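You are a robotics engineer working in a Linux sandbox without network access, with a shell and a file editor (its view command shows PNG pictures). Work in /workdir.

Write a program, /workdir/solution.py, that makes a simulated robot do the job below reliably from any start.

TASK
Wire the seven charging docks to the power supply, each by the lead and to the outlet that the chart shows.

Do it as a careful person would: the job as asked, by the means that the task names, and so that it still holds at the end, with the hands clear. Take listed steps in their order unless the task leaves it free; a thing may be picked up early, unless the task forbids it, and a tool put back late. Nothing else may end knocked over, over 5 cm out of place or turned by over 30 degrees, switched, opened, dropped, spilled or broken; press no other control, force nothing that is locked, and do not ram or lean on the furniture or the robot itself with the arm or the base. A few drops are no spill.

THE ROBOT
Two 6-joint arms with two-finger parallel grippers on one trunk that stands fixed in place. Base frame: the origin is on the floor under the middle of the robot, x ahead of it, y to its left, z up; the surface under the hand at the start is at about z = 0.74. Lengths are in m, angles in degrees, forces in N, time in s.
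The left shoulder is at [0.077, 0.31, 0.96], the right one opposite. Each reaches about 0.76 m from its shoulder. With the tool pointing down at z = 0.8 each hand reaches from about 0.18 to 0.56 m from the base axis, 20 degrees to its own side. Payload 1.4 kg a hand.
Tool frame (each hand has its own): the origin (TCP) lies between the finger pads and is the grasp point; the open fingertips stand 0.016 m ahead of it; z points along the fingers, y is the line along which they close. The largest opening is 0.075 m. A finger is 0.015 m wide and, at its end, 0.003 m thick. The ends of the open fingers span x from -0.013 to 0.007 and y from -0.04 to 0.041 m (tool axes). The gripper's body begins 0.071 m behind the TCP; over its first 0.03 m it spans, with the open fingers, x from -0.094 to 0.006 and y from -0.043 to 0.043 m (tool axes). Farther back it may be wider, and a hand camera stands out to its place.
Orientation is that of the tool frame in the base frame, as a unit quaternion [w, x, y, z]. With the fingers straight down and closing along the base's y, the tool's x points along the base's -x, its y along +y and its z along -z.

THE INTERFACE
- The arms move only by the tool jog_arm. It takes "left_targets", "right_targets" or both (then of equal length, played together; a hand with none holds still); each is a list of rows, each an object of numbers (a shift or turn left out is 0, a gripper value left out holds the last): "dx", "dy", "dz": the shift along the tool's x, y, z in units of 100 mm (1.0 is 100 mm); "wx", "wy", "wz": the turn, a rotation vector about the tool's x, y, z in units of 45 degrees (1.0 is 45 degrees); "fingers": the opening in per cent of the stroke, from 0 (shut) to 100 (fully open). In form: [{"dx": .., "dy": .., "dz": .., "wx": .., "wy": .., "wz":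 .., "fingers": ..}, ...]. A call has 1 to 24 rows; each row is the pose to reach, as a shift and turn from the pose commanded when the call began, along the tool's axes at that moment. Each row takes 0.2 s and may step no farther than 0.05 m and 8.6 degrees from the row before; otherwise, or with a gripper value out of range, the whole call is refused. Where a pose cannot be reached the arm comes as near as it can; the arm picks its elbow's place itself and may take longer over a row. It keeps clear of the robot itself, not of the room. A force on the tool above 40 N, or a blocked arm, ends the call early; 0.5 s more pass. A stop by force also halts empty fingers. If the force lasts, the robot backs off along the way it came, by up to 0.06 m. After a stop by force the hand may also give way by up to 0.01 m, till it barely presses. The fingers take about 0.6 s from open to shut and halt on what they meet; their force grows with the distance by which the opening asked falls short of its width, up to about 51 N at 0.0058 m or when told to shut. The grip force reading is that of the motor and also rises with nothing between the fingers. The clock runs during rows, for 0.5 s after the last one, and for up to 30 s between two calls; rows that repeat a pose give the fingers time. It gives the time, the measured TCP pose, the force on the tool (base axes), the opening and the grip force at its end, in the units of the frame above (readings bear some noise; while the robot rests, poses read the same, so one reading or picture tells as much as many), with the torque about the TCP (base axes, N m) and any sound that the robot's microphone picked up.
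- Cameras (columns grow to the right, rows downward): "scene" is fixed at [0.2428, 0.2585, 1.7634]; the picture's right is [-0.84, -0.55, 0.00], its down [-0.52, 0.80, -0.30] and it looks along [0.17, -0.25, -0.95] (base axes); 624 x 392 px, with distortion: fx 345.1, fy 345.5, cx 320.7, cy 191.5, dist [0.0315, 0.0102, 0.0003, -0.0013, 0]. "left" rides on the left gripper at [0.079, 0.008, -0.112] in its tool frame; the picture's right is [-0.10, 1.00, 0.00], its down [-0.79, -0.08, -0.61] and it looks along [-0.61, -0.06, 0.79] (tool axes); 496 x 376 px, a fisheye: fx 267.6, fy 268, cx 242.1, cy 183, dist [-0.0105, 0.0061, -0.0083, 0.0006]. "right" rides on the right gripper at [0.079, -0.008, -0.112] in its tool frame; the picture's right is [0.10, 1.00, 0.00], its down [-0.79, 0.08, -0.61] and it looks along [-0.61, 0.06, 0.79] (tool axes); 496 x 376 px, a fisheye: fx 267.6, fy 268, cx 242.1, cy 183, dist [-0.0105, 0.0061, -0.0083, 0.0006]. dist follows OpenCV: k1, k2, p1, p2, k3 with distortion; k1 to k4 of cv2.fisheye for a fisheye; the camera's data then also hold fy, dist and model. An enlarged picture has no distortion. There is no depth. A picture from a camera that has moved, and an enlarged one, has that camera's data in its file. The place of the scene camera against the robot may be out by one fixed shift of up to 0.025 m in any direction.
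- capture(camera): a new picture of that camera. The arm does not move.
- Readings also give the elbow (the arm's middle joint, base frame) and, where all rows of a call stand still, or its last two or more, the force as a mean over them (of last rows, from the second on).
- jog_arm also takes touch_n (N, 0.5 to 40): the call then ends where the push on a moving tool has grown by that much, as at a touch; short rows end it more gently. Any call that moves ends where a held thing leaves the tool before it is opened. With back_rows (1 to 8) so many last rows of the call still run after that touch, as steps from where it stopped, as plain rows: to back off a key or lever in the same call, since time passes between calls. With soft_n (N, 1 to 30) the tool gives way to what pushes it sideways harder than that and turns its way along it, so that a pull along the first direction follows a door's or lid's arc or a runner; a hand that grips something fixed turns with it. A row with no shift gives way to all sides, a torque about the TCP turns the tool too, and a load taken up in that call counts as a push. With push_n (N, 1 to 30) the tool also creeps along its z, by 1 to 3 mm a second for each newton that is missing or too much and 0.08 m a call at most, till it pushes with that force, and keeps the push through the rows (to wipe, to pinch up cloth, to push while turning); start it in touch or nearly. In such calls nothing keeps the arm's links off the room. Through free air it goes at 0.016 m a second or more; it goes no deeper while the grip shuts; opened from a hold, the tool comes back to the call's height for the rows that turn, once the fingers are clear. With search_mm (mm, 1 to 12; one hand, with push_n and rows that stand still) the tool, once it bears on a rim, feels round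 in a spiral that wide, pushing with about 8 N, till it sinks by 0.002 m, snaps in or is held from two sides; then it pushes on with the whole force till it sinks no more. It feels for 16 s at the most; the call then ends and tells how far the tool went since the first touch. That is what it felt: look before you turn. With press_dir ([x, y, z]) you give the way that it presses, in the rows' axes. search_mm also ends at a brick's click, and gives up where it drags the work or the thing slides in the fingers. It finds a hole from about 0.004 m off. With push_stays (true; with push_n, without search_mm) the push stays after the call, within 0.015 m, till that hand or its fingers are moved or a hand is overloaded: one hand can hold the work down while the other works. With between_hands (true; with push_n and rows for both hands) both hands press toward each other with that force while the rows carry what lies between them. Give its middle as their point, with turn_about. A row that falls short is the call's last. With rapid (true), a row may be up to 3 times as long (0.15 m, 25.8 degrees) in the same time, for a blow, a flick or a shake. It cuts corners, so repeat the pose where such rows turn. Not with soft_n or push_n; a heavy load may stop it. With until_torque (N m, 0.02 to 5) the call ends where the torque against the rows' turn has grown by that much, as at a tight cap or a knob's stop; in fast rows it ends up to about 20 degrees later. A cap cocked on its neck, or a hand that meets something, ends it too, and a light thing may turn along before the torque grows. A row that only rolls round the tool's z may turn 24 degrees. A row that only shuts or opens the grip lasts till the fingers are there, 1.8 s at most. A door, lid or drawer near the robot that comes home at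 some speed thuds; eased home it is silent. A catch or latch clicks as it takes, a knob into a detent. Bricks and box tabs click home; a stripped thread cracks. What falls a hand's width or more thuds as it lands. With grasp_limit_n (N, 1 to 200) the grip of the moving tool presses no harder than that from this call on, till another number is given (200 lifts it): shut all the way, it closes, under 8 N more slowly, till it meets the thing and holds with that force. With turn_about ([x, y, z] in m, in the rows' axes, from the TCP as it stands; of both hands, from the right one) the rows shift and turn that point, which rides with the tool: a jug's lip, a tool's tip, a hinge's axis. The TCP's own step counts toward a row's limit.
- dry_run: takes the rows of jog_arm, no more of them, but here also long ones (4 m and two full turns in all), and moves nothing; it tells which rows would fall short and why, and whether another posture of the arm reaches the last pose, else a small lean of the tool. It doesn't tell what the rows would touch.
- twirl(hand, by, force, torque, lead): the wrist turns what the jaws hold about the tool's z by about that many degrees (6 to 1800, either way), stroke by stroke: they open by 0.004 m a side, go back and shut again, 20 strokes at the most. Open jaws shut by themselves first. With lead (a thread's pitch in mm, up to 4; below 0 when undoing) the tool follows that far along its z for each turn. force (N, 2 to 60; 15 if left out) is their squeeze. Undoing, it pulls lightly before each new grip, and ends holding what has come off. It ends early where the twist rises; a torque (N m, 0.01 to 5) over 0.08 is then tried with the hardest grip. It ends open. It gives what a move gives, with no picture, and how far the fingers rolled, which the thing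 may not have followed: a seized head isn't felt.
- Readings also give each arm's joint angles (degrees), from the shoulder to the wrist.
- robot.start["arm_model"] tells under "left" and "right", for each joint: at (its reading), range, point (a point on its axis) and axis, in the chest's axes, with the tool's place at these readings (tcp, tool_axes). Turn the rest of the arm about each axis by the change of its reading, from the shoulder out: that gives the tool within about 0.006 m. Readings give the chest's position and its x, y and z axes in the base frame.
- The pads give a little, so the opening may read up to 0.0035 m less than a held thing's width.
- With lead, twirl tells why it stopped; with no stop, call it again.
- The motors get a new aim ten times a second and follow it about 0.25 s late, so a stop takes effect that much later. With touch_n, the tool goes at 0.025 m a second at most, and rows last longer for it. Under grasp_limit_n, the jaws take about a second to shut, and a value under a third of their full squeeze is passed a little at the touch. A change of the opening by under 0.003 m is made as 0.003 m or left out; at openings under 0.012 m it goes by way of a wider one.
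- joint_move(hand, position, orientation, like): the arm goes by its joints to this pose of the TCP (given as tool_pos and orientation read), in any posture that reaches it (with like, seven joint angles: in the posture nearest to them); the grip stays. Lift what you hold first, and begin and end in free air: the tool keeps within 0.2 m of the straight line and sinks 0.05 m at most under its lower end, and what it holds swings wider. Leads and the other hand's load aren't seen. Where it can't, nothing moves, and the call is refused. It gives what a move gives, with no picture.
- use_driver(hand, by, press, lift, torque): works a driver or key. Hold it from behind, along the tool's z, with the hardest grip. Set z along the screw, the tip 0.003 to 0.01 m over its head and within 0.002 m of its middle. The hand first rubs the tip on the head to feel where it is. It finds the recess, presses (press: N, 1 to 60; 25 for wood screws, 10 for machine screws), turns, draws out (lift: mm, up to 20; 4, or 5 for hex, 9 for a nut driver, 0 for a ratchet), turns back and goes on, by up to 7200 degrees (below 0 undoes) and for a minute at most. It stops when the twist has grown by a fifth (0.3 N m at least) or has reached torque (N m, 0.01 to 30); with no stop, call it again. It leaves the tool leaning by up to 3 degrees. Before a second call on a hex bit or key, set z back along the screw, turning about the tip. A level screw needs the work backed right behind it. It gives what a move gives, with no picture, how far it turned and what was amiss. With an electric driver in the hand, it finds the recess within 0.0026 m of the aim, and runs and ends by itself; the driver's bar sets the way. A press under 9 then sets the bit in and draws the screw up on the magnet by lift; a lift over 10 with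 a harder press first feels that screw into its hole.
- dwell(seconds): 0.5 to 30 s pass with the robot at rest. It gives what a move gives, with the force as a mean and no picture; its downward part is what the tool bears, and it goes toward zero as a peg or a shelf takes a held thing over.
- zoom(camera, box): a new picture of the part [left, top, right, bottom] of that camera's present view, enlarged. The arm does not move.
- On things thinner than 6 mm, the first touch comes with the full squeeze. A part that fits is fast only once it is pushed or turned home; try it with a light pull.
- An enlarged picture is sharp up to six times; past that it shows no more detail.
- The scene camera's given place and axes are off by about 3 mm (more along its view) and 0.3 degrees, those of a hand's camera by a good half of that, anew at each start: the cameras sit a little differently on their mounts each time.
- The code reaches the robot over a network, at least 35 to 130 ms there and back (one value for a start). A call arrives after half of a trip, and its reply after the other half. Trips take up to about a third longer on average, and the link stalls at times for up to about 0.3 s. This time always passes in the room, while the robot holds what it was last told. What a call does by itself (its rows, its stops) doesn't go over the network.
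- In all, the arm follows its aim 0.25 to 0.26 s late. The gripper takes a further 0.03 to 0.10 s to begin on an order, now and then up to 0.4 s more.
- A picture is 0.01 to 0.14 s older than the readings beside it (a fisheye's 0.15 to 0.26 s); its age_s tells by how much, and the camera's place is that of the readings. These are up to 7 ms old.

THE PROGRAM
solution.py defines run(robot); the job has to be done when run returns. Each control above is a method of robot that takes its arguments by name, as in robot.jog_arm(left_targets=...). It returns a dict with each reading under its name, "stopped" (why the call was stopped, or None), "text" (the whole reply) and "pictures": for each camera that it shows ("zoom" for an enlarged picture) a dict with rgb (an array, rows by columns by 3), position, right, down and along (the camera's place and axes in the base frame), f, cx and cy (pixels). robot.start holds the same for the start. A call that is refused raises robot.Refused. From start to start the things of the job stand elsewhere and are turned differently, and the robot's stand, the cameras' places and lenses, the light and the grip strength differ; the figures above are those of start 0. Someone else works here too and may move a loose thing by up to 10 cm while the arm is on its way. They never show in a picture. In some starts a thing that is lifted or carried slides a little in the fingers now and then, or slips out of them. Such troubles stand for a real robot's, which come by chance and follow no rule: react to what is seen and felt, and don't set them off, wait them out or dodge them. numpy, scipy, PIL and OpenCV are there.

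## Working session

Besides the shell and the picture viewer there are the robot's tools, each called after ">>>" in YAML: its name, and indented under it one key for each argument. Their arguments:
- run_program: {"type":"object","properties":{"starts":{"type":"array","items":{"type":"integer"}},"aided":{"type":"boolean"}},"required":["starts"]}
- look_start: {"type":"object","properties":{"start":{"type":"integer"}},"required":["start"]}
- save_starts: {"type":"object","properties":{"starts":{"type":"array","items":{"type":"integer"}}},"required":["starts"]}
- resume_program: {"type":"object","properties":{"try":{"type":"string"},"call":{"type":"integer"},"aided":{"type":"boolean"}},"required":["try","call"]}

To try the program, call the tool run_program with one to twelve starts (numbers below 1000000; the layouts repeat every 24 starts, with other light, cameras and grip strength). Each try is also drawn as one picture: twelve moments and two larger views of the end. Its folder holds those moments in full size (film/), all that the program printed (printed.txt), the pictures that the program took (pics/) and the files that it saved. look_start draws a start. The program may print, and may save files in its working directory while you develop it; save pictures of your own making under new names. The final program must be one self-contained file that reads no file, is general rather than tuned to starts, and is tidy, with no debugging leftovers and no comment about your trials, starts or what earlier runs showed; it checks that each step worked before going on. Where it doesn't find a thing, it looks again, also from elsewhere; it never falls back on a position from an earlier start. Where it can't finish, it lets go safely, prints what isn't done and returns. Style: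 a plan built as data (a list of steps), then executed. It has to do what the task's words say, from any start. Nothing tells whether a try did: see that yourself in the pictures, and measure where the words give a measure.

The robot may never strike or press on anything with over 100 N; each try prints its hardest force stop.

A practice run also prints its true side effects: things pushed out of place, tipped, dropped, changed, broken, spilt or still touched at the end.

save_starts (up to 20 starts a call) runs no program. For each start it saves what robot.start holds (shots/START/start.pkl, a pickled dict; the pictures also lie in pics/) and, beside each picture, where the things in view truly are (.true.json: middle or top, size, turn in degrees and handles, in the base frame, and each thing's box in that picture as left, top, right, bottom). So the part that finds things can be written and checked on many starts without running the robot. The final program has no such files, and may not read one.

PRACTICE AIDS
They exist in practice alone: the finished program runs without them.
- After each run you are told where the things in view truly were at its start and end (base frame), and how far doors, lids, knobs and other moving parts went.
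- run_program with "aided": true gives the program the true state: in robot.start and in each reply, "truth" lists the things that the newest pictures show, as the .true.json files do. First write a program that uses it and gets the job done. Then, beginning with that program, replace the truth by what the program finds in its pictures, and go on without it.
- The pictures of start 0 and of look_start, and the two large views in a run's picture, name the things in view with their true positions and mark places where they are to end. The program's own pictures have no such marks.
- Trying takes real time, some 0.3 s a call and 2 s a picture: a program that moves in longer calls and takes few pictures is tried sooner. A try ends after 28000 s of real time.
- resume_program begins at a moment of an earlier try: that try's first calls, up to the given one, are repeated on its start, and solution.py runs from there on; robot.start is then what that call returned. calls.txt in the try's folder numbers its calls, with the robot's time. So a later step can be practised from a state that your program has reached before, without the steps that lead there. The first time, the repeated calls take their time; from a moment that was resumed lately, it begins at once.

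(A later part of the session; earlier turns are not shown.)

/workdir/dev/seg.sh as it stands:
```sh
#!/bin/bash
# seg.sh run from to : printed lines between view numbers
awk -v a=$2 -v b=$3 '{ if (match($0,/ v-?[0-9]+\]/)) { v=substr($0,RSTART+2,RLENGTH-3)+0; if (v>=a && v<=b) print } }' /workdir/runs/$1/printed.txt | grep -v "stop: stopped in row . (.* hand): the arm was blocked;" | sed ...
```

```bash
cd /workdir; cat src/d_arm.py src/e_cell.py
```

```text
# ----------------------------------------------------------------------------------- the arms

JOINTS = [0, 1, 3, 4, 5, 6]  # the readings hold a third joint that does not exist
STIFFNESS = np.array([80, 80, 80, 10, 10, 10])  # of the joints, in N m per radian
SHOULDER_AND_ELBOW, WRIST = [0, 1, 2], [3, 4]
POSTURE = np.array([0, 35, 100, 25, 90, 0]) * DEG  # joint angles in the middle of the work
STROKE = 75 * MM
STAND = (0.17, 0.9)  # front and top of the robot's own stand, with a margin, in the base frame
PARKED = (0.2, 0.93)  # inner side and underside of a parked hand, with a margin, in the base frame


def hand_points():
    """Points on the outside of the nearly shut fingers, the gripper's body and the camera."""
    slices = np.array(((16, -6, 6, 14), (5, -15, 6, 16), (-10, -28, 6, 19), (-30, -45, 6, 28),
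                       (-55, -66, 6, 40), (-71, -94, 6, 45), (-101, -94, 6, 50)))
    slices = np.vstack([slices, (slices[1:] + slices[:-1]) / 2, (-88, 60, 95, 30), (-125, 60, 110, 30)])
    return np.array([(x, side * half, z) for z, front, back, half in slices
                     for x in np.linspace(front, back, 4) for side in np.linspace(-1, 1, 5)]) * MM


HAND = hand_points()
HAND_AND_WRIST = np.vstack([HAND, np.array([(0, y, z) for y in (-68, 68) for z in (-130, -230)]) * MM])


class Arm:
    """One arm with its camera. It moves to true poses in the station frame.

    The true pose is base @ chain(joints + offsets), with the base, the joints' offsets and the
    camera's mount learned from every picture that shows the station.
    """

    def __init__(self, robot, name):
        self.robot, self.name = robot, name
        self.side = 1 if name == "left" else -1
        start = robot.start
        model = start["arm_model"][name]
        chest = pose(squared_up(np.array(start["chest axes"]).T), start["chest position"])
        self.zero = np.array(model["at"])[JOINTS] * DEG
        self.limits = np.array(model["range"])[JOINTS].T * DEG
        self.pivots = apply(chest, np.array(model["point"])[JOINTS])
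        self.axes = unit(np.array(model["axis"])[JOINTS] @ chest[:3, :3].T)
        self.home = chest @ pose(squared_up(np.array(model["tool_axes"]).T), model["tcp"])
        self.errors = np.zeros(18)
        self.sightings = []
        self.centres = []  # points midway between the fingers, as the camera saw them
        self.friction = np.array([0.42, 1.15, 1.0, 0.92, 0.62, 0.55]) * DEG
        self.bias = np.zeros(6)  # how far the command leads a joint in the middle of its friction
        self.strain = 0.0  # how far a load has bent the wrist in the last move
        self.command = None  # the commanded pose, where it is known
        self.partner = self
        self.sounds = ""
        self.read(start)
        self.lens = start["pictures"][name]
        self.mount = np.linalg.inv(self.chain(self.joints)[0]) @ camera_pose(self.lens)

    # Kinematics.

    def chain(self, joints):
        """The tool's pose in the base frame at these joint angles, and its Jacobian."""
        T, axes, pivots = np.eye(4), [], []
        for axis, pivot, angle in zip(self.axes, self.pivots, joints - self.zero):
            axes.append(T[:3, :3] @ axis)
            pivots.append(apply(T, pivot))
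            R = turn(axis * angle)
            T = T @ pose(R, pivot - R @ pivot)
        T = T @ self.home
        return T, np.vstack([np.cross(axes, T[:3, 3] - np.array(pivots)).T, np.transpose(axes)])

    def solve(self, T, joints):
        """The joint angles for a pose in the base frame, and whether they reach it."""
        for _ in range(30):
            reached, jacobian = self.chain(joints)
            error = difference(T, reached)
            if np.abs(error).max() < 1e-5:
                return joints, True
            step = np.linalg.solve(jacobian.T @ jacobian + 1e-5 * np.eye(6), jacobian.T @ error)
            joints = np.clip(joints + step * min(1, 0.5 / np.abs(step).max()), *self.limits)
        return joints, False

    def true_mount(self, errors):
        return pose(turn(errors[15:]), errors[12:15]) @ self.mount

    def true_poses(self, joints, errors):
        """The true poses of the tool and of the camera."""
        tool = pose(turn(errors[3:6]), errors[:3]) @ self.chain(joints + errors[6:12])[0]
        return tool, tool @ self.true_mount(errors)

    @property
    def base(self):
        return pose(turn(self.errors[3:6]), self.errors[:3])

    @property
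    def tool(self):
        return self.true_poses(self.joints, self.errors)[0]

    @property
    def camera(self):
        return self.true_poses(self.joints, self.errors)[1]

    def joints_for(self, T, near=POSTURE):
        """The joint angles for a true pose, and whether they reach it."""
        offsets = self.errors[6:12]
        joints, reached = self.solve(np.linalg.inv(self.base) @ T, near + offsets)
        return (joints - offsets, reached) if reached or near is POSTURE else self.joints_for(T)

    def slope(self, joints, point):
        """How a point of the tool moves in the station frame with each joint."""
        T, jacobian = self.chain(joints + self.errors[6:12])
        return self.base[:3, :3] @ (jacobian[:3] + np.cross(jacobian[3:].T, T[:3, :3] @ point).T)

    def reaches(self, T, elbow=45 * DEG):
        """Whether a true pose leaves the elbow this bent, and room to the limits, robot and bench."""
        _, side, level = apply(T, HAND_AND_WRIST).T
        if np.any((side < BENCH[0]) | ((side > BENCH[1]) & (level < BENCH[2]))):
            return False
        joints, reached = self.joints_for(T)
        low, high = self.limits + np.array([[3, 72, 3, 3, 3, 3], [-3, -3, -14, -2, -3, -3]]) * DEG
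        x, y, z = apply(self.chain(joints)[0], HAND_AND_WRIST).T
        return bool(reached and joints[2] > elbow and np.all((low < joints) & (joints < high))
                    and np.all((x > STAND[0]) | (z > STAND[1]))
                    and np.all((-self.side * y < PARKED[0]) | (z < PARKED[1])))

    # Readings and calibration.

    def read(self, reply):
        w, x, y, z = reply[f"{self.name}_orientation"]
        T = pose(Rotation.from_quat([x, y, z, w]).as_matrix(), reply[f"{self.name}_tool_pos"])
        self.angles = reply[f"{self.name}_joint angles"]
        self.joints = self.solve(T, np.array(self.angles)[JOINTS] * DEG)[0]
        self.width = reply[f"{self.name}_width"]
        self.sounds += str(reply.get("heard", ""))

    def learn(self, camera, information):
        """Takes in one more true camera pose, measured at the present joint angles."""
        floor = np.diag(np.r_[[0.4 * MM] * 3, [0.13 * DEG] * 3] ** 2)
        spread = np.linalg.inv(information + np.diag([1e2] * 3 + [1e1] * 3)) + floor
        self.sightings.append((self.joints, camera, np.linalg.cholesky(np.linalg.inv(spread)).T))
        for _ in range(3 if len(self.sightings) < 4 else 1):
            self.refit()

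    def centre_on(self, hold):
        """Takes in that a held thing lies midway between the fingers. Returns its corrected hold."""
        seen = np.linalg.inv(self.true_mount(self.errors)) @ hold
        self.centres.append(seen[:3, 3])
        self.refit()
        return self.true_mount(self.errors) @ seen

    def refit(self):
        """Improves the arm's errors by one step, to fit all that its camera has seen."""
        scale = np.r_[[1.0] * 3, 1 * DEG, 1 * DEG, 20 * DEG, 0.2 * DEG, [0.8 * DEG] * 2,
                      [3 * DEG] * 3, [1.5 * MM] * 3, [0.2 * DEG] * 3]
        centre = np.median(self.centres, axis=0) if self.centres else None

        def misfit(errors):
            misses = [weight @ difference(seen, self.true_poses(joints, errors)[1])
                      for joints, seen, weight in self.sightings]
            aside = 0 if centre is None else apply(self.true_mount(errors), centre)[1]
            return np.r_[np.ravel(misses), aside / (0.3 * MM)]

        miss = misfit(self.errors)
        slope = np.array([misfit(self.errors + 1e-6 * e) - miss for e in np.eye(18)]).T / 1e-6
        size = np.linalg.norm(miss[:-1].reshape(-1, 6), axis=1) * (len(self.sightings) >= 8)
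        weight = np.r_[np.repeat(1 / (1 + (size / (8 + 2 * np.median(size))) ** 2), 6), 1]
        normal = slope.T @ (slope * weight[:, None]) + np.diag(scale ** -2)
        pull = slope.T @ (weight * miss) + self.errors / scale ** 2
        self.errors = self.errors - np.linalg.solve(normal, pull)

    def look(self, points=None, box=None):
        """An enlarged picture round these points of the station frame, or of this box."""
        if box is None:
            local = apply(np.linalg.inv(self.camera), points)
            radial = np.maximum(np.hypot(local[:, 0], local[:, 1]), 1e-9)
            bent = np.arctan2(radial, local[:, 2]) / radial * self.lens["f"]
            pixels = local[:, :2] * bent[:, None] + (self.lens["cx"], self.lens["cy"])
            size = np.array(self.lens["rgb"].shape[1::-1])
            low, high = (np.clip(corner, 0, size) for corner in (pixels.min(axis=0), pixels.max(axis=0)))
            half = np.maximum((high - low) / 2, 40)
            middle = np.clip((low + high) / 2, half, size - half)
            box = np.r_[middle - half, middle + half]
        picture = self.robot.zoom(camera=self.name, box=[int(round(side)) for side in box])["pictures"]["zoom"]
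        self.joints = self.solve(camera_pose(picture) @ np.linalg.inv(self.mount), self.joints)[0]
        return View(picture, self.camera)

    # Motion.

    def settle(self):
        """Commands the pose that the arm is in. Returns whether the robot took that."""
        self.command = self.chain(self.joints)[0]
        x, y, z, w = Rotation.from_matrix(self.command[:3, :3]).as_quat().tolist()
        try:
            self.read(self.robot.joint_move(hand=self.name, position=self.command[:3, 3].tolist(),
                                            orientation=[w, x, y, z], like=list(self.angles)))
        except self.robot.Refused as refusal:
            say("settle refused", refusal)
            return False
        return True

    def jog(self, rows):
        """Plays rows. Returns whether they ran to the end; a stop resets both arms' commands."""
        reply = self.robot.jog_arm(**{f"{self.name}_targets": rows})
        self.read(reply)
        if reply["stopped"] or "out of reach" in reply["text"]:
            say("  stop:", reply["stopped"] or reply["text"][reply["text"].find("out of reach"):][:150])
            self.command = self.partner.command = None
            self.partner.read(reply)
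            return False
        return True

    def send(self, commands, opening=None):
        """Plays commanded poses (base frame). Returns whether they ran to the end."""
        known = self.command is not None or self.settle()
        steps, last = [], self.command
        for T in commands:
            gap = difference(T, last)
            count = int(max(np.linalg.norm(gap[:3]) / 0.045, np.linalg.norm(gap[3:]) / (8 * DEG))) + 1
            steps += [nudged(last, gap * (k + 1) / count) for k in range(count)]
            last = T
        for first in range(0, len(steps), 24):
            rows = []
            for T in steps[first:first + 24]:
                local = np.linalg.inv(self.command) @ T
                values = np.r_[local[:3, 3] / 0.1, turn_vector(local[:3, :3]) / (45 * DEG)]
                rows.append(dict(zip(("dx", "dy", "dz", "wx", "wy", "wz"), values.tolist())))
                if opening is not None:
                    rows[-1]["fingers"] = 100 * opening / STROKE
            self.command = T
            if not self.jog(rows):
                return False
        if not known:
            self.command = None
        return True

    def track(self, path, free=True, opening=None):
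        """Follows a path of joint angles, leading each joint by the lag that its friction causes."""
        commands, last, way = [], self.joints, np.zeros(6)
        for joints in path:
            moving = np.abs(joints - last) > 0.04 * DEG
            way = np.where(moving, np.sign(joints - last), way)
            last = np.where(moving, joints, last)
            commands.append(self.chain(np.clip(joints + self.bias + way * self.friction, *self.limits))[0])
        if not self.send(commands, opening):
            return False
        short = (path[-1] - self.joints) * np.abs(way)
        self.strain = np.abs(self.bias + short)[WRIST].max()
        if free:
            self.bias = np.clip(self.bias + 0.6 * np.clip(short, -1.5 * DEG, 1.5 * DEG), -4 * DEG, 4 * DEG)
            self.friction = np.clip(self.friction + 0.1 * way * np.clip(short, -0.4 * DEG, 0.25 * DEG),
                                    0.2 * DEG, 1.6 * DEG)
        return True

    def move(self, *targets, pace=30 * MM, **options):
        """Goes along straight lines through true poses, pace metres a row, and ends gently."""
        marks, lengths, last = [self.joints], [0.0], self.tool
        for target in targets:
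            gap = difference(target, last)
            rows = max(np.linalg.norm(gap[:3]) / pace, np.linalg.norm(gap[3:]) / (6.5 * DEG))
            count = int(rows) + 2
            for k in range(count):
                joints, reached = self.joints_for(nudged(last, gap * (k + 1) / count), marks[-1])
                if reached:
                    swing = np.abs(joints - marks[-1]).max() / (8 * DEG)
                    lengths.append(lengths[-1] + max(rows / count, swing, 1e-6))
                    marks.append(joints)
            last = target
        if not reached:
            raise Trouble(f"the {self.name} arm does not reach there")
        steady = np.linspace(0, lengths[-1], int(lengths[-1]) + 2)[1:]
        stops = np.r_[steady[:-1], steady[-1] - np.array([0.5, 0.2, 0.05, 0]) * steady[0]]
        path = np.array([np.interp(stops, lengths, column) for column in np.transpose(marks)]).T
        if not self.track(path, **options):
            raise Trouble(f"the {self.name} arm was stopped on its way")

    def joints_toward(self, point, goal, which, axes):
        """Joint angles that bring a point of the tool to goal along some axes, by some joints."""
        joints = self.joints.copy()
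        for _ in range(3):
            error = goal - apply(self.true_poses(joints, self.errors)[0], point)
            joints[which] += np.linalg.lstsq(axes @ self.slope(joints, point)[:, which], axes @ error, rcond=None)[0]
        return joints

    def creep(self, point, goal, free=True):
        """Takes a point of the tool a short way to goal with the wrist held still."""
        step = self.joints_toward(point, goal, SHOULDER_AND_ELBOW, np.eye(3)) - self.joints
        step[np.abs(step) < 0.06 * DEG] = 0
        self.track([self.joints + step * share for share in (0.1, 0.35, 0.65, 0.9, 1)], free)

    def trim(self, point, goal, axes, tolerance=0.6 * MM):
        """Brings a point of the tool to goal along two axes by the wrist, which moves finely."""
        for _ in range(5):
            if np.abs(axes @ (goal - apply(self.tool, point))).max() < tolerance:
                break
            step = np.clip(self.joints_toward(point, goal, WRIST, axes) - self.joints, -3 * DEG, 3 * DEG)
            step[np.abs(step) < 0.1 * DEG] = 0
            self.track([self.joints + step] * 2)

    def press(self, target, point, forces):
        """Holds a true pose while a point of the tool pushes along x with these forces in turn.

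        Each joint is led by just the angle that its spring needs, so the tool does not tip.
        """
        joints = self.joints_for(target, self.joints)[0]
        lead = self.slope(joints, point)[0] / STIFFNESS
        self.send([self.chain(joints + self.bias + lead * force)[0] for force in forces])

    def relax(self):
        """Takes all push off the joints."""
        self.bias = np.clip(self.bias, -0.3 * DEG, 0.3 * DEG)
        if self.command is not None or not self.settle():
            self.send([self.chain(self.joints)[0]] * 2)

    def grip(self, opening):
        self.jog([{"fingers": 100 * opening / STROKE}] * 2)


# ------------------------------------------------------------------- getting to know the place

TILT = 30 * DEG
WIDE = (95, 20, 395, 320)  # a part of the hand camera's picture round the fingers
# The supply, the docks on their riser and the devices in them: front, half width, top.
BLOCKS = np.array([(0, 152, 20), (70, 325, 40), (75, 305, 70), (108, 300, 160)]) * MM


def box_round(middle, reach):
    return np.asarray(middle) + np.array(list(np.ndindex(2, 2, 2))) * 2 * np.asarray(reach) - reach


def clearance(tool, plugged=()):
    """How far the hand stays from the station and the plugs in these sockets; below 0 if it hits."""
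    x, y, z = apply(tool, HAND).T[:, :, None]
    gaps = [np.maximum.reduce([BLOCKS[:, 0] - x, np.abs(y) - BLOCKS[:, 1], z - BLOCKS[:, 2]]).min()]
    for socket in plugged:
        face, side, level = SOCKETS[socket]
        gaps.append(np.maximum(face - 2 * HALF - x, np.hypot(y - side, z - level) - RADIUS).min())
    return min(gaps)


def take_bearings(arm, view):
    """Places a view by the sockets it shows and teaches the arm. Returns whether that worked."""
    prior = view.camera
    result = recognise_station(view) if len(arm.sightings) < 5 else follow_station(view)
    if result is None:
        view.camera = prior
        return False
    if len(arm.sightings) == 0:
        arm.errors[:3] = view.camera[:3, 3] - prior[:3, 3]
    arm.learn(view.camera, result[1])
    return True


def park(arm):
    """Lifts a hand out of the other one's way, beside its own shoulder."""
    rest = arm.base @ tool_pose([0.30, arm.side * 0.33, 1.0], 0)
    if np.linalg.norm(arm.tool[:3, 3] - rest[:3, 3]) > 30 * MM:
        lifted = shifted(arm.tool, UP * max(0, rest[2, 3] - 0.1 - arm.tool[2, 3]))
        try:
            arm.move(lifted, rest, pace=45 * MM)
        except Trouble:
            aside = np.array([0, arm.side * 90 * MM, 0])
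            arm.move(shifted(arm.tool, aside), shifted(lifted, aside), rest)


def calibrate(arm):
    """Finds the station and looks at it from several postures to learn the arm's errors."""
    for x, y, z in ((0.36, 0.08, 0.92), (0.36, -0.03, 0.92), (0.33, 0.2, 0.92), (0.3, 0.08, 0.95)):
        arm.move(arm.base @ tool_pose([x, arm.side * y, z], 25 * DEG), pace=45 * MM)
        if take_bearings(arm, arm.look(box=WIDE)):
            break
    else:
        raise Trouble(f"the {arm.name} hand does not find the power supply")
    for x, y, z, tilt, heading in ((-90, 0, 110, 35, -15), (-70, 60, 80, 20, 10), (-80, 150, 90, 35, -15),
                                   (-90, 200, 130, 20, -35), (-130, 120, 150, 10, 0), (-70, 90, 90, 35, 0),
                                   (-60, 20, 80, 30, 0)):
        targets = (tool_pose(np.array([x, arm.side * (y + out), z]) * MM, tilt * DEG, arm.side * heading * DEG)
                   for out in (0, 40, 80, 120))
        target = next(filter(arm.reaches, targets), None)
        if target is not None:
            arm.move(target, pace=40 * MM)
            take_bearings(arm, arm.look(box=WIDE))
    if len(arm.sightings) < 5:
        raise Trouble(f"the {arm.name} hand sees too little of the station")
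```

```bash
cd /workdir; dev/sum.sh 025; cat dev/tail_rec.py
```

```text
## 025_start139 MODE O
 OVER@-1+POP[v2 blue lead is snagged] o3@2+DRAW.[v8 blue did not snap into outlet 3] o3@8 scrubber@11[v14 blue is no longer where it was] scrubber@14+tug[v17 blue cable is no longer where it was] OVER@17+POP.. scrubber@23+tug[v26 fingers do not have blue cable alone] scrubber@26[v30 blue sits badly in fingers] OVER@30+POP. scrubber@35[v38 blue is no longer where it was] scrubber@38[v41 blue is no longer where it was]
  not done: wire blue outlet 3 scrubber dock - the blue plug is no longer where it was check_all:@41 OVER@45+POP.. scrubber@51+tug[v54 fingers do not have blue cable alone] scrubber@54+tug[v57 fingers do not have blue cable alone] OVER@57+POP. scrubber@62. reseat:o1 np.float6@72 reseat:radio np.flo@74 reseat:scanner np.f@76


# ---- development recorder
import pickle as _pickle, time as _time, traceback as _tb
np.set_printoptions(suppress=True, precision=2, linewidth=170)
_LOG = {"calls": [], "views": []}
class _Rec:
    def __init__(s, robot):
        s.r = robot; s.start = robot.start; s.Refused = robot.Refused
    def __getattr__(s, n):
        def f(**k):
            t = _time.time()
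            r = getattr(s.r, n)(**k)
            _LOG["calls"].append((n, k, {a: b for a, b in r.items() if a != "pictures"}, _time.time() - t))
            return r
        return f
_look = Arm.look
def _rec_look(self, *a, **k):
    v = _look(self, *a, **k)
    import sys
    d = dict(hand=self.name, camera0=v.camera.copy(), tool=self.tool, focal=v.focal, centre=v.centre, n=len(_LOG["calls"]), width=self.width,
             tag="/".join(sys._getframe(i).f_code.co_name for i in (3, 2, 1)), view=v)
    for old in _LOG["views"][-8:-7]:
        if "view" in old: old["camera"] = old.pop("view").camera
    _LOG["views"].append(d)
    return v
Arm.look = _rec_look
def say(*a):
    print(f"[c{len(_LOG['calls'])} v{len(_LOG['views']) - 1}]", *a)
_run = run
def run(robot):
    global MODE
    MODE = MODE[int(round(robot.start["left_tool_pos"][0] * 1e4)) % len(MODE)]
    print("MODE", MODE)
    t = _time.time()
    try:
        if robot.start["time_s"] > 1:
            _resumed(robot)
        else:
            _run(_Rec(robot))
    finally:
        for d in _LOG["views"]:
            if "view" in d: d["camera"] = d.pop("view").camera
        _pickle.dump(_LOG, open("log.pkl", "wb"))
        print("real time", round(_time.time() - t), "in calls", round(sum(c[3] for c in _LOG["calls"])))
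def show(p):
    return "(%.1f %.1f %.1f h%.1f p%.1f)" % (*(p[:3, 3] * 1000), heading_of(p) / DEG, pitch_of(p) / DEG)

def _resumed(robot):
    import glob
    d = min((_pickle.load(open(f, "rb")) for f in glob.glob("/workdir/dev/resume_*.pkl")), key=lambda d: abs(d["time"] - robot.start["time_s"]))
    print("resumed", d["time"], robot.start["time_s"])
    rec = _Rec(robot); now = robot.start; rec.start = d["start"]
    job = Job(rec)
    for name, arm in job.arms.items():
        arm.errors, arm.sightings = d["arms"][name]; arm.read(now); job.ready.append(arm)
    job.plugged = set(d["plugged"])
    for colour in COLOURS:
        if job.loose_ends(colour) == 1 and "O" in MODE: job.misses[colour] = 2
    plan = make_plan()
    first = min(k for k, step in enumerate(plan) if step[0] == "wire" and job.loose_ends(step[1]))
    for step in plan[first:]:
        trouble = job.carry_out(step, {"check_all": 1, "move_back": 2, "wire": 8}.get(step[0], 5))
        if trouble:
            print("not done:", *step, "-", trouble)
_connect = Job.connect
_DOWNS = [((30, 0, 460), (30, 0, 370), (-50, 0, 260), (30, 0.6, 130)), DOWN[0]]
_done = set()
def _exp_connect(self, socket):
    if MODE == "X" and socket in ("mister dock", "scrubber dock") and socket not in _done and MATES[socket] in self.plugged:
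        _done.add(socket)
        import random
        colour = LEADS[socket]
        variants = [(-120, 0), (-120, 1), (-160, 0), (-160, 1)]
        random.shuffle(variants)
        tag = "first"
        for k, (b, dn) in enumerate(variants[:3] + [(None, None)]):
            plugs = self.find(colour, SOCKETS[socket][1])
            seen, view = self.inspect(self.nearest_arm((plugs[0][1, 3] + SOCKETS[socket][1]) / 2), colour, plugs[0])
            grip = self.choose(view, colour, seen or plugs, SOCKETS[socket], socket, bool(seen))
            say("RESULT", colour, tag, grip.purpose, "%.2f" % grip.cost, show(grip.plug))
            if b is None: break
            keep = BACK[0], DOWN[0]
            BACK[0], DOWN[0], tag = b, _DOWNS[dn], "%d/%d" % (b, dn)
            try:
                self.start_over(MATES[socket])
            finally:
                BACK[0], DOWN[0] = keep
    return _connect(self, socket)
Job.connect = _exp_connect
```

```bash
cd /workdir; dev/seg.sh 025_start139 -1 45 150 | grep -v "  haul\|hover\|crossing" | head -150
```

```text
[c0 v-1] ===== wire ('blue', 'outlet 3', 'scrubber dock')
[c0 v-1] start over outlet 3
[c11 v1] down 2.8 [ 1.44 -0.53 1.34]
[c12 v1] grip 0.0134
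[c13 v1] push [-3, -3, -3] [ 9.75 -3.26 0.91] 0.0134 
[c14 v1] push [-6, -6, -6] [ 7.55 -2.64 0.21] 0.0134 
[c15 v1] push [-9, -9, -9] [ 6.34 -3.2 -0.35] 0.0134 
[c16 v1] push [-12, -12, -12] [-51.32 -2.53 -18.53] 0.0134 pop
[c18 v1] haul (-56.5 42.6 17.0 h-0.3 p-0.7) strain 0.1 0.0134
[c19 v2] held (9.0 0.4 -13.0 h0.2 p1.7) 0.86 heel [-6.33 -0.42 -3.66] expected [-6.67 0. -4.39] w 0.0134
[c20 v2] haul (-60.6 43.3 70.2 h-0.7 p21.7) strain 0.5 0.0134
[c21 v2] haul (-64.7 43.5 129.1 h-0.2 p44.8) strain 0.6 0.0134
[c22 v2] haul (-63.4 43.5 190.5 h0.1 p45.2) strain 0.4 0.0134
[c23 v2] haul (-66.0 41.0 249.6 h0.2 p44.8) strain 0.6 0.0134
[c24 v2] haul (-64.3 43.0 303.5 h0.3 p44.7) strain 0.5 0.0134
[c25 v2] haul (-65.8 43.9 356.2 h-1.3 p44.4) strain 1.4 0.0134
[c26 v2] haul (-63.3 46.1 400.5 h-3.5 p51.0) strain 2.9 0.0134
[c27 v2] haul (-61.0 46.0 437.6 h-6.9 p56.8) strain 6.7 0.0134
[c28 v2] TROUBLE the blue lead is snagged
[c34 v2] ===== wire ('blue', 'outlet 3', 'scrubber dock')
[c34 v2] ===== connect ('outlet 3',)
[c38 v3] survey right -30 blue(-122.7 -41.8 -20.1 h-51.0 p-3.2) blue(-87.9 56.1 -19.6 h-22.5 p-6.9)
[c40 v4] choice insert right 0.02 (-91.4 53.2 -20.0 h-27.4 p-2.5) 1 place (-91.4 53.2 -20.0 h-27.4 p-2.5) hold (11.0 0.0 -11.0 h0.0 p0.0)
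[c48 v5] down 5.5 [ 4.68 4.34 -0.25]
[c49 v5] grip 0.0134
[c51 v6] held (7.3 0.3 -9.8 h-0.2 p0.3) 0.77 heel [-4.55 -0.28 -7.05] expected [-5.86 0. -6.51] w 0.0134
[c51 v6] fit True draped False
[c51 v6] draw out [-150. -30.]
[c52 v6] haul (-109.9 78.8 75.5 h-14.6 p22.1) strain 0.6 0.0134
[c53 v6] haul (-107.6 79.5 130.7 h-0.3 p45.0) strain 0.9 0.0134
[c54 v6] haul (-105.5 78.8 191.4 h-0.1 p45.4) strain 0.5 0.0134
[c55 v6] haul (-109.1 82.9 250.3 h-0.4 p45.1) strain 0.4 0.0134
[c56 v6] haul (-107.8 81.1 302.1 h0.0 p44.9) strain 0.6 0.0134
[c57 v6] haul (-108.4 79.9 343.5 h2.7 p43.0) strain 1.3 0.0134
[c58 v6] haul (-107.6 81.0 402.0 h1.7 p43.8) strain 0.8 0.0134
[c59 v6] haul (-109.6 81.0 465.0 h-0.5 p45.5) strain 0.6 0.0134
[c60 v6] haul (-110.0 22.4 467.2 h-0.7 p38.5) strain 0.6 0.0134
[c61 v6] haul (-102.0 -26.6 453.4 h-0.3 p29.8) strain 0.2 0.0134
[c62 v6] haul (-102.5 -27.7 410.8 h-0.1 p22.4) strain 0.3 0.0134
[c63 v6] haul (-107.1 -31.3 374.5 h-0.1 p15.3) strain 0.3 0.0134
[c64 v6] haul (-138.2 -17.8 337.2 h-0.2 p8.5) strain 0.1 0.0134
[c65 v6] haul (-168.3 -0.0 288.8 h-0.0 p-0.1) strain 0.2 0.0134
[c66 v6] haul (-162.6 36.2 249.1 h-0.4 p0.2) strain 0.1 0.0134
[c67 v6] haul (-159.0 70.1 209.2 h-0.0 p0.1) strain 0.3 0.0134
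[c68 v6] haul (-135.0 71.1 164.3 h0.2 p0.1) strain 0.0 0.0134
[c69 v6] haul (-108.7 70.0 119.8 h0.2 p-0.0) strain 0.3 0.0134
[c70 v6] haul (-80.8 55.3 100.1 h0.2 p0.1) strain 0.3 0.0134
[c71 v6] haul (-51.3 40.4 79.8 h0.3 p-0.4) strain 0.4 0.0134
[c72 v6] haul (-54.4 40.1 37.8 h0.3 p-0.8) strain 0.4 0.0134
[c73 v6] haul (-52.1 38.9 -1.0 h0.1 p-0.4) strain 0.5 0.0134
[c76 v8] held (6.5 0.0 -9.3 h-0.0 p0.1) 0.83 heel [-3.75 -0.05 -7.54] expected [-4.51 -0.05 -7.1 ] w 0.0134
[c76 v8] socket True [ 0. 0.12 -0.51] tip [-12.84 1.03 1.93] bias [-0.12 -0.01 -0.07 -0.26 -0.05 0.17] elbow 105
[c80 v8] near [-5.38 -0.31 -0.22]
[c81 v8] poke [ 3.89 -0.39 0.43]
[c82 v8] push (4, 4) [ 5.95 -1.13 1.88] 0.0134 
[c83 v8] push (8, 11, 11) [ 9.78 -2.28 2.98] 0.0134 
[c84 v8] stop: stopped in row 5 (right hand): the arm was blocked (hand on something outside); the commanded pose is now the measured one
[c84 v8] push (11, 15, 18, 20, 20) [11.86 -0.42 1.89] 0.0134 
[c86 v8] stop: stopped in row 9 (right hand): the arm was blocked (hand on something outside); the commanded pose is now the measured one
[c86 v8] push (12, 18, 23, 26, 26) [13.82 -1.04 3.14] 0.0134 
[c88 v8] push (0, 0) [8.87 3.32 1.68] 0.0134 
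[c89 v8] stop: stopped in row 10 (right hand): the force on the tool passed its limit at 40 N (the readings are from after the stop); the commanded po
[c89 v8] push (10, 18, 24, 28, 31, 31) [15.27 -1.24 4.44] 0.0134 
[c93 v8] TROUBLE the blue plug did not snap into outlet 3
[c93 v8] ===== wire ('blue', 'outlet 3', 'scrubber dock')
[c93 v8] ===== connect ('outlet 3',)
[c95 v9] shortfalls {'outlet 1': [1.4], 'outlet 2': [0.1], 'outlet 3': [1.6], 'outlet 4': [0.0], 'outlet 5': [0.6], 'radio dock': [-0.2], 'scanner doc
[c106 v11] down 1.2 [ 1.3 -2.99 1.18]
[c107 v11] grip 0.0134
[c108 v11] push (4, 4) [12.78 0.5 2.01] 0.0134 
[c109 v11] push (8, 11, 11) [16.89 1.56 2.45] 0.0134 snap
[c113 v11] ===== connect ('scrubber dock',)
[c116 v12] survey right -30 blue(-101.3 128.4 -17.1 h-94.6 p0.3)
[c118 v13] choice insert right 0.16 (-112.5 127.4 -14.6 h-61.2 p1.5) 1 place (-112.5 127.4 -14.6 h-61.2 p1.5) hold (13.9 0.0 -12.7 h0.0 p8.0)
[c122 v14] TROUBLE the blue plug is no longer where it was
[c123 v14] ===== wire ('blue', 'outlet 3', 'scrubber dock')
[c123 v14] ===== connect ('scrubber dock',)
[c125 v15] survey right 128 blue(-103.7 125.9 -17.6 h-104.3 p3.2)
[c127 v16] choice tug left 0.27 (-111.8 129.1 -15.3 h-68.5 p0.4) 1 place (-126.4 171.1 -22.7 h-75.5 p0.0) hold (5.7 0.0 -9.4 h0.0 p27.0)
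[c128 v16] tug blue (-155.0 170.0 -17.5 h-30.0 p0.0)
[c131 v17] cable 0.0 0.0
[c131 v17] TROUBLE the blue cable is no longer where it was
[c135 v17] ===== wire ('blue', 'outlet 3', 'scrubber dock')
[c135 v17] start over outlet 3
[c146 v19] down 1.1 [ 1.24 -0.42 1.08]
[c147 v19] grip 0.0134
[c148 v19] push [-3, -3, -3] [11.42 -3.13 1.39] 0.0134 snap
[c149 v19] push [-6, -6, -6] [ 9.01 -2.53 0.04] 0.0134 snap
[c150 v19] push [-9, -9, -9] [ 7.79 -3.27 -0.22] 0.0134 snap
[c151 v19] push [-12, -12, -12] [-52.52 -4.12 -18.57] 0.0134 snappop
[c153 v19] haul (-56.1 40.6 22.2 h-0.1 p-0.8) strain 0.4 0.0134
[c154 v20] held (8.0 0.4 -12.2 h0.2 p-0.3) 0.83 heel [-5.13 -0.39 -4.63] expected [-6.99 0. -4.74] w 0.0134
[c155 v20] haul (-58.8 39.7 76.8 h-0.1 p21.7) strain 0.7 0.0134
[c156 v20] haul (-65.5 39.7 130.7 h0.1 p44.9) strain 1.1 0.0134
[c157 v20] haul (-63.7 42.9 191.1 h0.3 p45.1) strain 0.4 0.0134
[c158 v20] haul (-65.2 40.2 248.7 h-0.4 p45.2) strain 0.1 0.0134
[c159 v20] haul (-64.2 42.1 304.1 h0.1 p44.9) strain 0.6 0.0134
[c160 v20] haul (-64.6 38.7 355.6 h-0.9 p44.7) strain 0.5 0.0134
[c161 v20] haul (-64.6 42.2 412.7 h0.3 p52.4) strain 1.0 0.0134
[c162 v20] haul (-64.1 42.1 461.6 h0.1 p59.6) strain 1.8 0.0134
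[c163 v20] haul (-104.5 -0.6 458.7 h-1.6 p59.8) strain 1.5 0.0134
[c164 v20] haul (-105.6 -3.9 421.4 h-0.5 p52.8) strain 0.1 0.0134
[c165 v20] haul (-104.9 -1.4 382.3 h0.4 p45.1) strain 0.7 0.0134
[c166 v20] haul (-134.3 -1.3 335.7 h-0.3 p37.4) strain 0.1 0.0134
[c167 v20] haul (-164.5 2.2 295.5 h0.1 p29.8) strain 1.2 0.0134
[c168 v20] haul (-160.0 33.7 256.6 h0.5 p15.8) strain 0.4 0.0134
[c169 v20] haul (-160.2 71.7 208.6 h0.2 p-0.3) strain 0.6 0.0134
[c170 v20] haul (-133.7 66.9 165.1 h-0.0 p0.2) strain 0.2 0.0134
[c171 v20] haul (-109.1 68.4 121.0 h-0.1 p0.2) strain 0.4 0.0134
[c172 v20] haul (-81.9 55.6 101.3 h-0.1 p0.0) strain 0.1 0.0134
[c173 v20] haul (-54.1 40.3 80.6 h-0.2 p0.0) strain 0.2 0.0134
[c174 v20] haul (-53.8 36.4 42.7 h-0.3 p0.6) strain 0.2 0.0134
[c175 v20] haul (-51.8 40.7 1.2 h-0.0 p0.1) strain 0.3 0.0134
[c178 v22] held (7.6 0.4 -12.1 h-0.1 p-0.4) 0.83 heel [-4.77 -0.45 -4.83] expected [-5.13 -0.39 -4.63] w 0.0134
[c178 v22] socket True [0. 1.39 0.7 ] tip [-13.79 -0.74 0.15] bias [-0.02 -0.09 0.03 -0.37 0.15 -0.05] elbow 64
[c180 v22] near [-3.58 -0.27 0.52]
[c181 v22] poke [ 3.96 -4.45 0.37]
[c182 v22] push (4, 4) [ 5.41 -3.71 2.54] 0.0134 
[c183 v22] push (8, 11, 11) [ 7.71 -2.62 3.41] 0.0134 
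[c184 v22] push (11, 15, 18, 20, 20) [10.89 -1.42 4.3 ] 0.0134 
[c185 v22] push (12, 18, 23, 26, 26) [ 7.13 -3.06 3.66] 0.0134 
[c187 v22] push (0, 0) [-10.48 1.96 -12.73] 0.0134 
[c189 v23] held (7.6 0.4 -12.1 h-0.1 p-0.4) 0.83 heel [-4.81 -0.45 -4.8 ] expected [-5.13 -0.39 -4.63] w 0.0134
[c189 v23] socket True [ 0. 1.58 -0.73] tip [-12.73 -2.27 1.33] bias [ 0.04 0.07 -0.24 -0.28 0.29 -0.1 ] elbow 64
[c194 v23] near [-8.2 0.36 -0.07]
[c195 v23] poke [ 3.61 -0.31 0.77]
[c196 v23] push (4, 4) [6.05 0. 1.87] 0.0134 
[c197 v23] push (8, 11, 11) [11.56 1.02 2.73] 0.0134 
[c198 v23] push (11, 15, 18, 20, 20) [20.08 2.55 3.99] 0.0134 snap
[c202 v23] ===== connect ('scrubber dock',)
[c206 v24] survey right -30 blue(-103.5 138.3 -17.5 h-89.4 p-0.8)
[c209 v25] choice tug left 0.55 (-112.2 137.7 -16.6 h-67.9 p3.4) 1 place (-105.6 130.1 -22.7 h72.2 p0.0) hold (5.7 0.0 -9.4 h0.0 p27.0)
[c209 v25] tug blue (-125.0 110.0 -17.5 h60.0 p0.0)
[c213 v26] cable 5.0 0.83
[c218 v26] down 8.7 [ 5.28 -5.88 7.01]
[c219 v26] grip 0.0034
[c219 v26] TROUBLE the fingers do not have the blue cable alone
[c223 v26] ===== wire ('blue', 'outlet 3', 'scrubber dock')
[c223 v26] ===== connect ('scrubber dock',)
[c226 v27] survey right 138 blue(-100.2 151.4 -17.8 h80.0 p-0.6)
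[c228 v28] choice insert right 0.27 (-96.8 155.6 -17.8 h-60.0 p-8.7) 1 place (-96.8 155.6 -17.8 h-60.0 p-8.7) hold (11.0 0.0 -14.5 h0.0 p0.0)
[c236 v29] down 5.6 [2.37 1.42 0.56]
[c237 v29] grip 0.0144
[c239 v30] held (6.2 0.1 -16.4 h0.2 p-1.2) 0.19 heel [-3.34 -0.11 -0.5 ] expected [-5.55 0. -1.02] w 0.0146
[c239 v30] TROUBLE the blue plug sits badly in the fingers
[c244 v30] ===== wire ('blue', 'outlet 3', 'scrubber dock')
[c244 v30] start over outlet 3
[c255 v32] down 1.0 [ 0.1 -1.03 1.01]
[c256 v32] grip 0.0132
[c257 v32] push [-3, -3, -3] [10.1 -2.98 0.52] 0.0132 snap
```

```bash
cd /workdir; cat dev/vw.py; python3 dev/vw.py 4 025_start139 0 1 2 3 4 11 12 13 14 15 23 24 28 29 35 36
```

```text
exec(open('/workdir/dev/off.py').read())
ims=[]
for a in sys.argv[2:]:
    if 'start' in a: r=Run(a); continue
    im=cv2.imread(r.files[int(a)])[::-1,::-1].copy()
    cv2.putText(im,r.dir.split('/')[-1]+' v'+a+' '+r.views[int(a)]['tag'].split('/')[-1],(5,15),0,0.5,(0,255,255),1); ims.append(im)
mont(ims,'/workdir/v/a.png',int(sys.argv[1]),rot=False)
```

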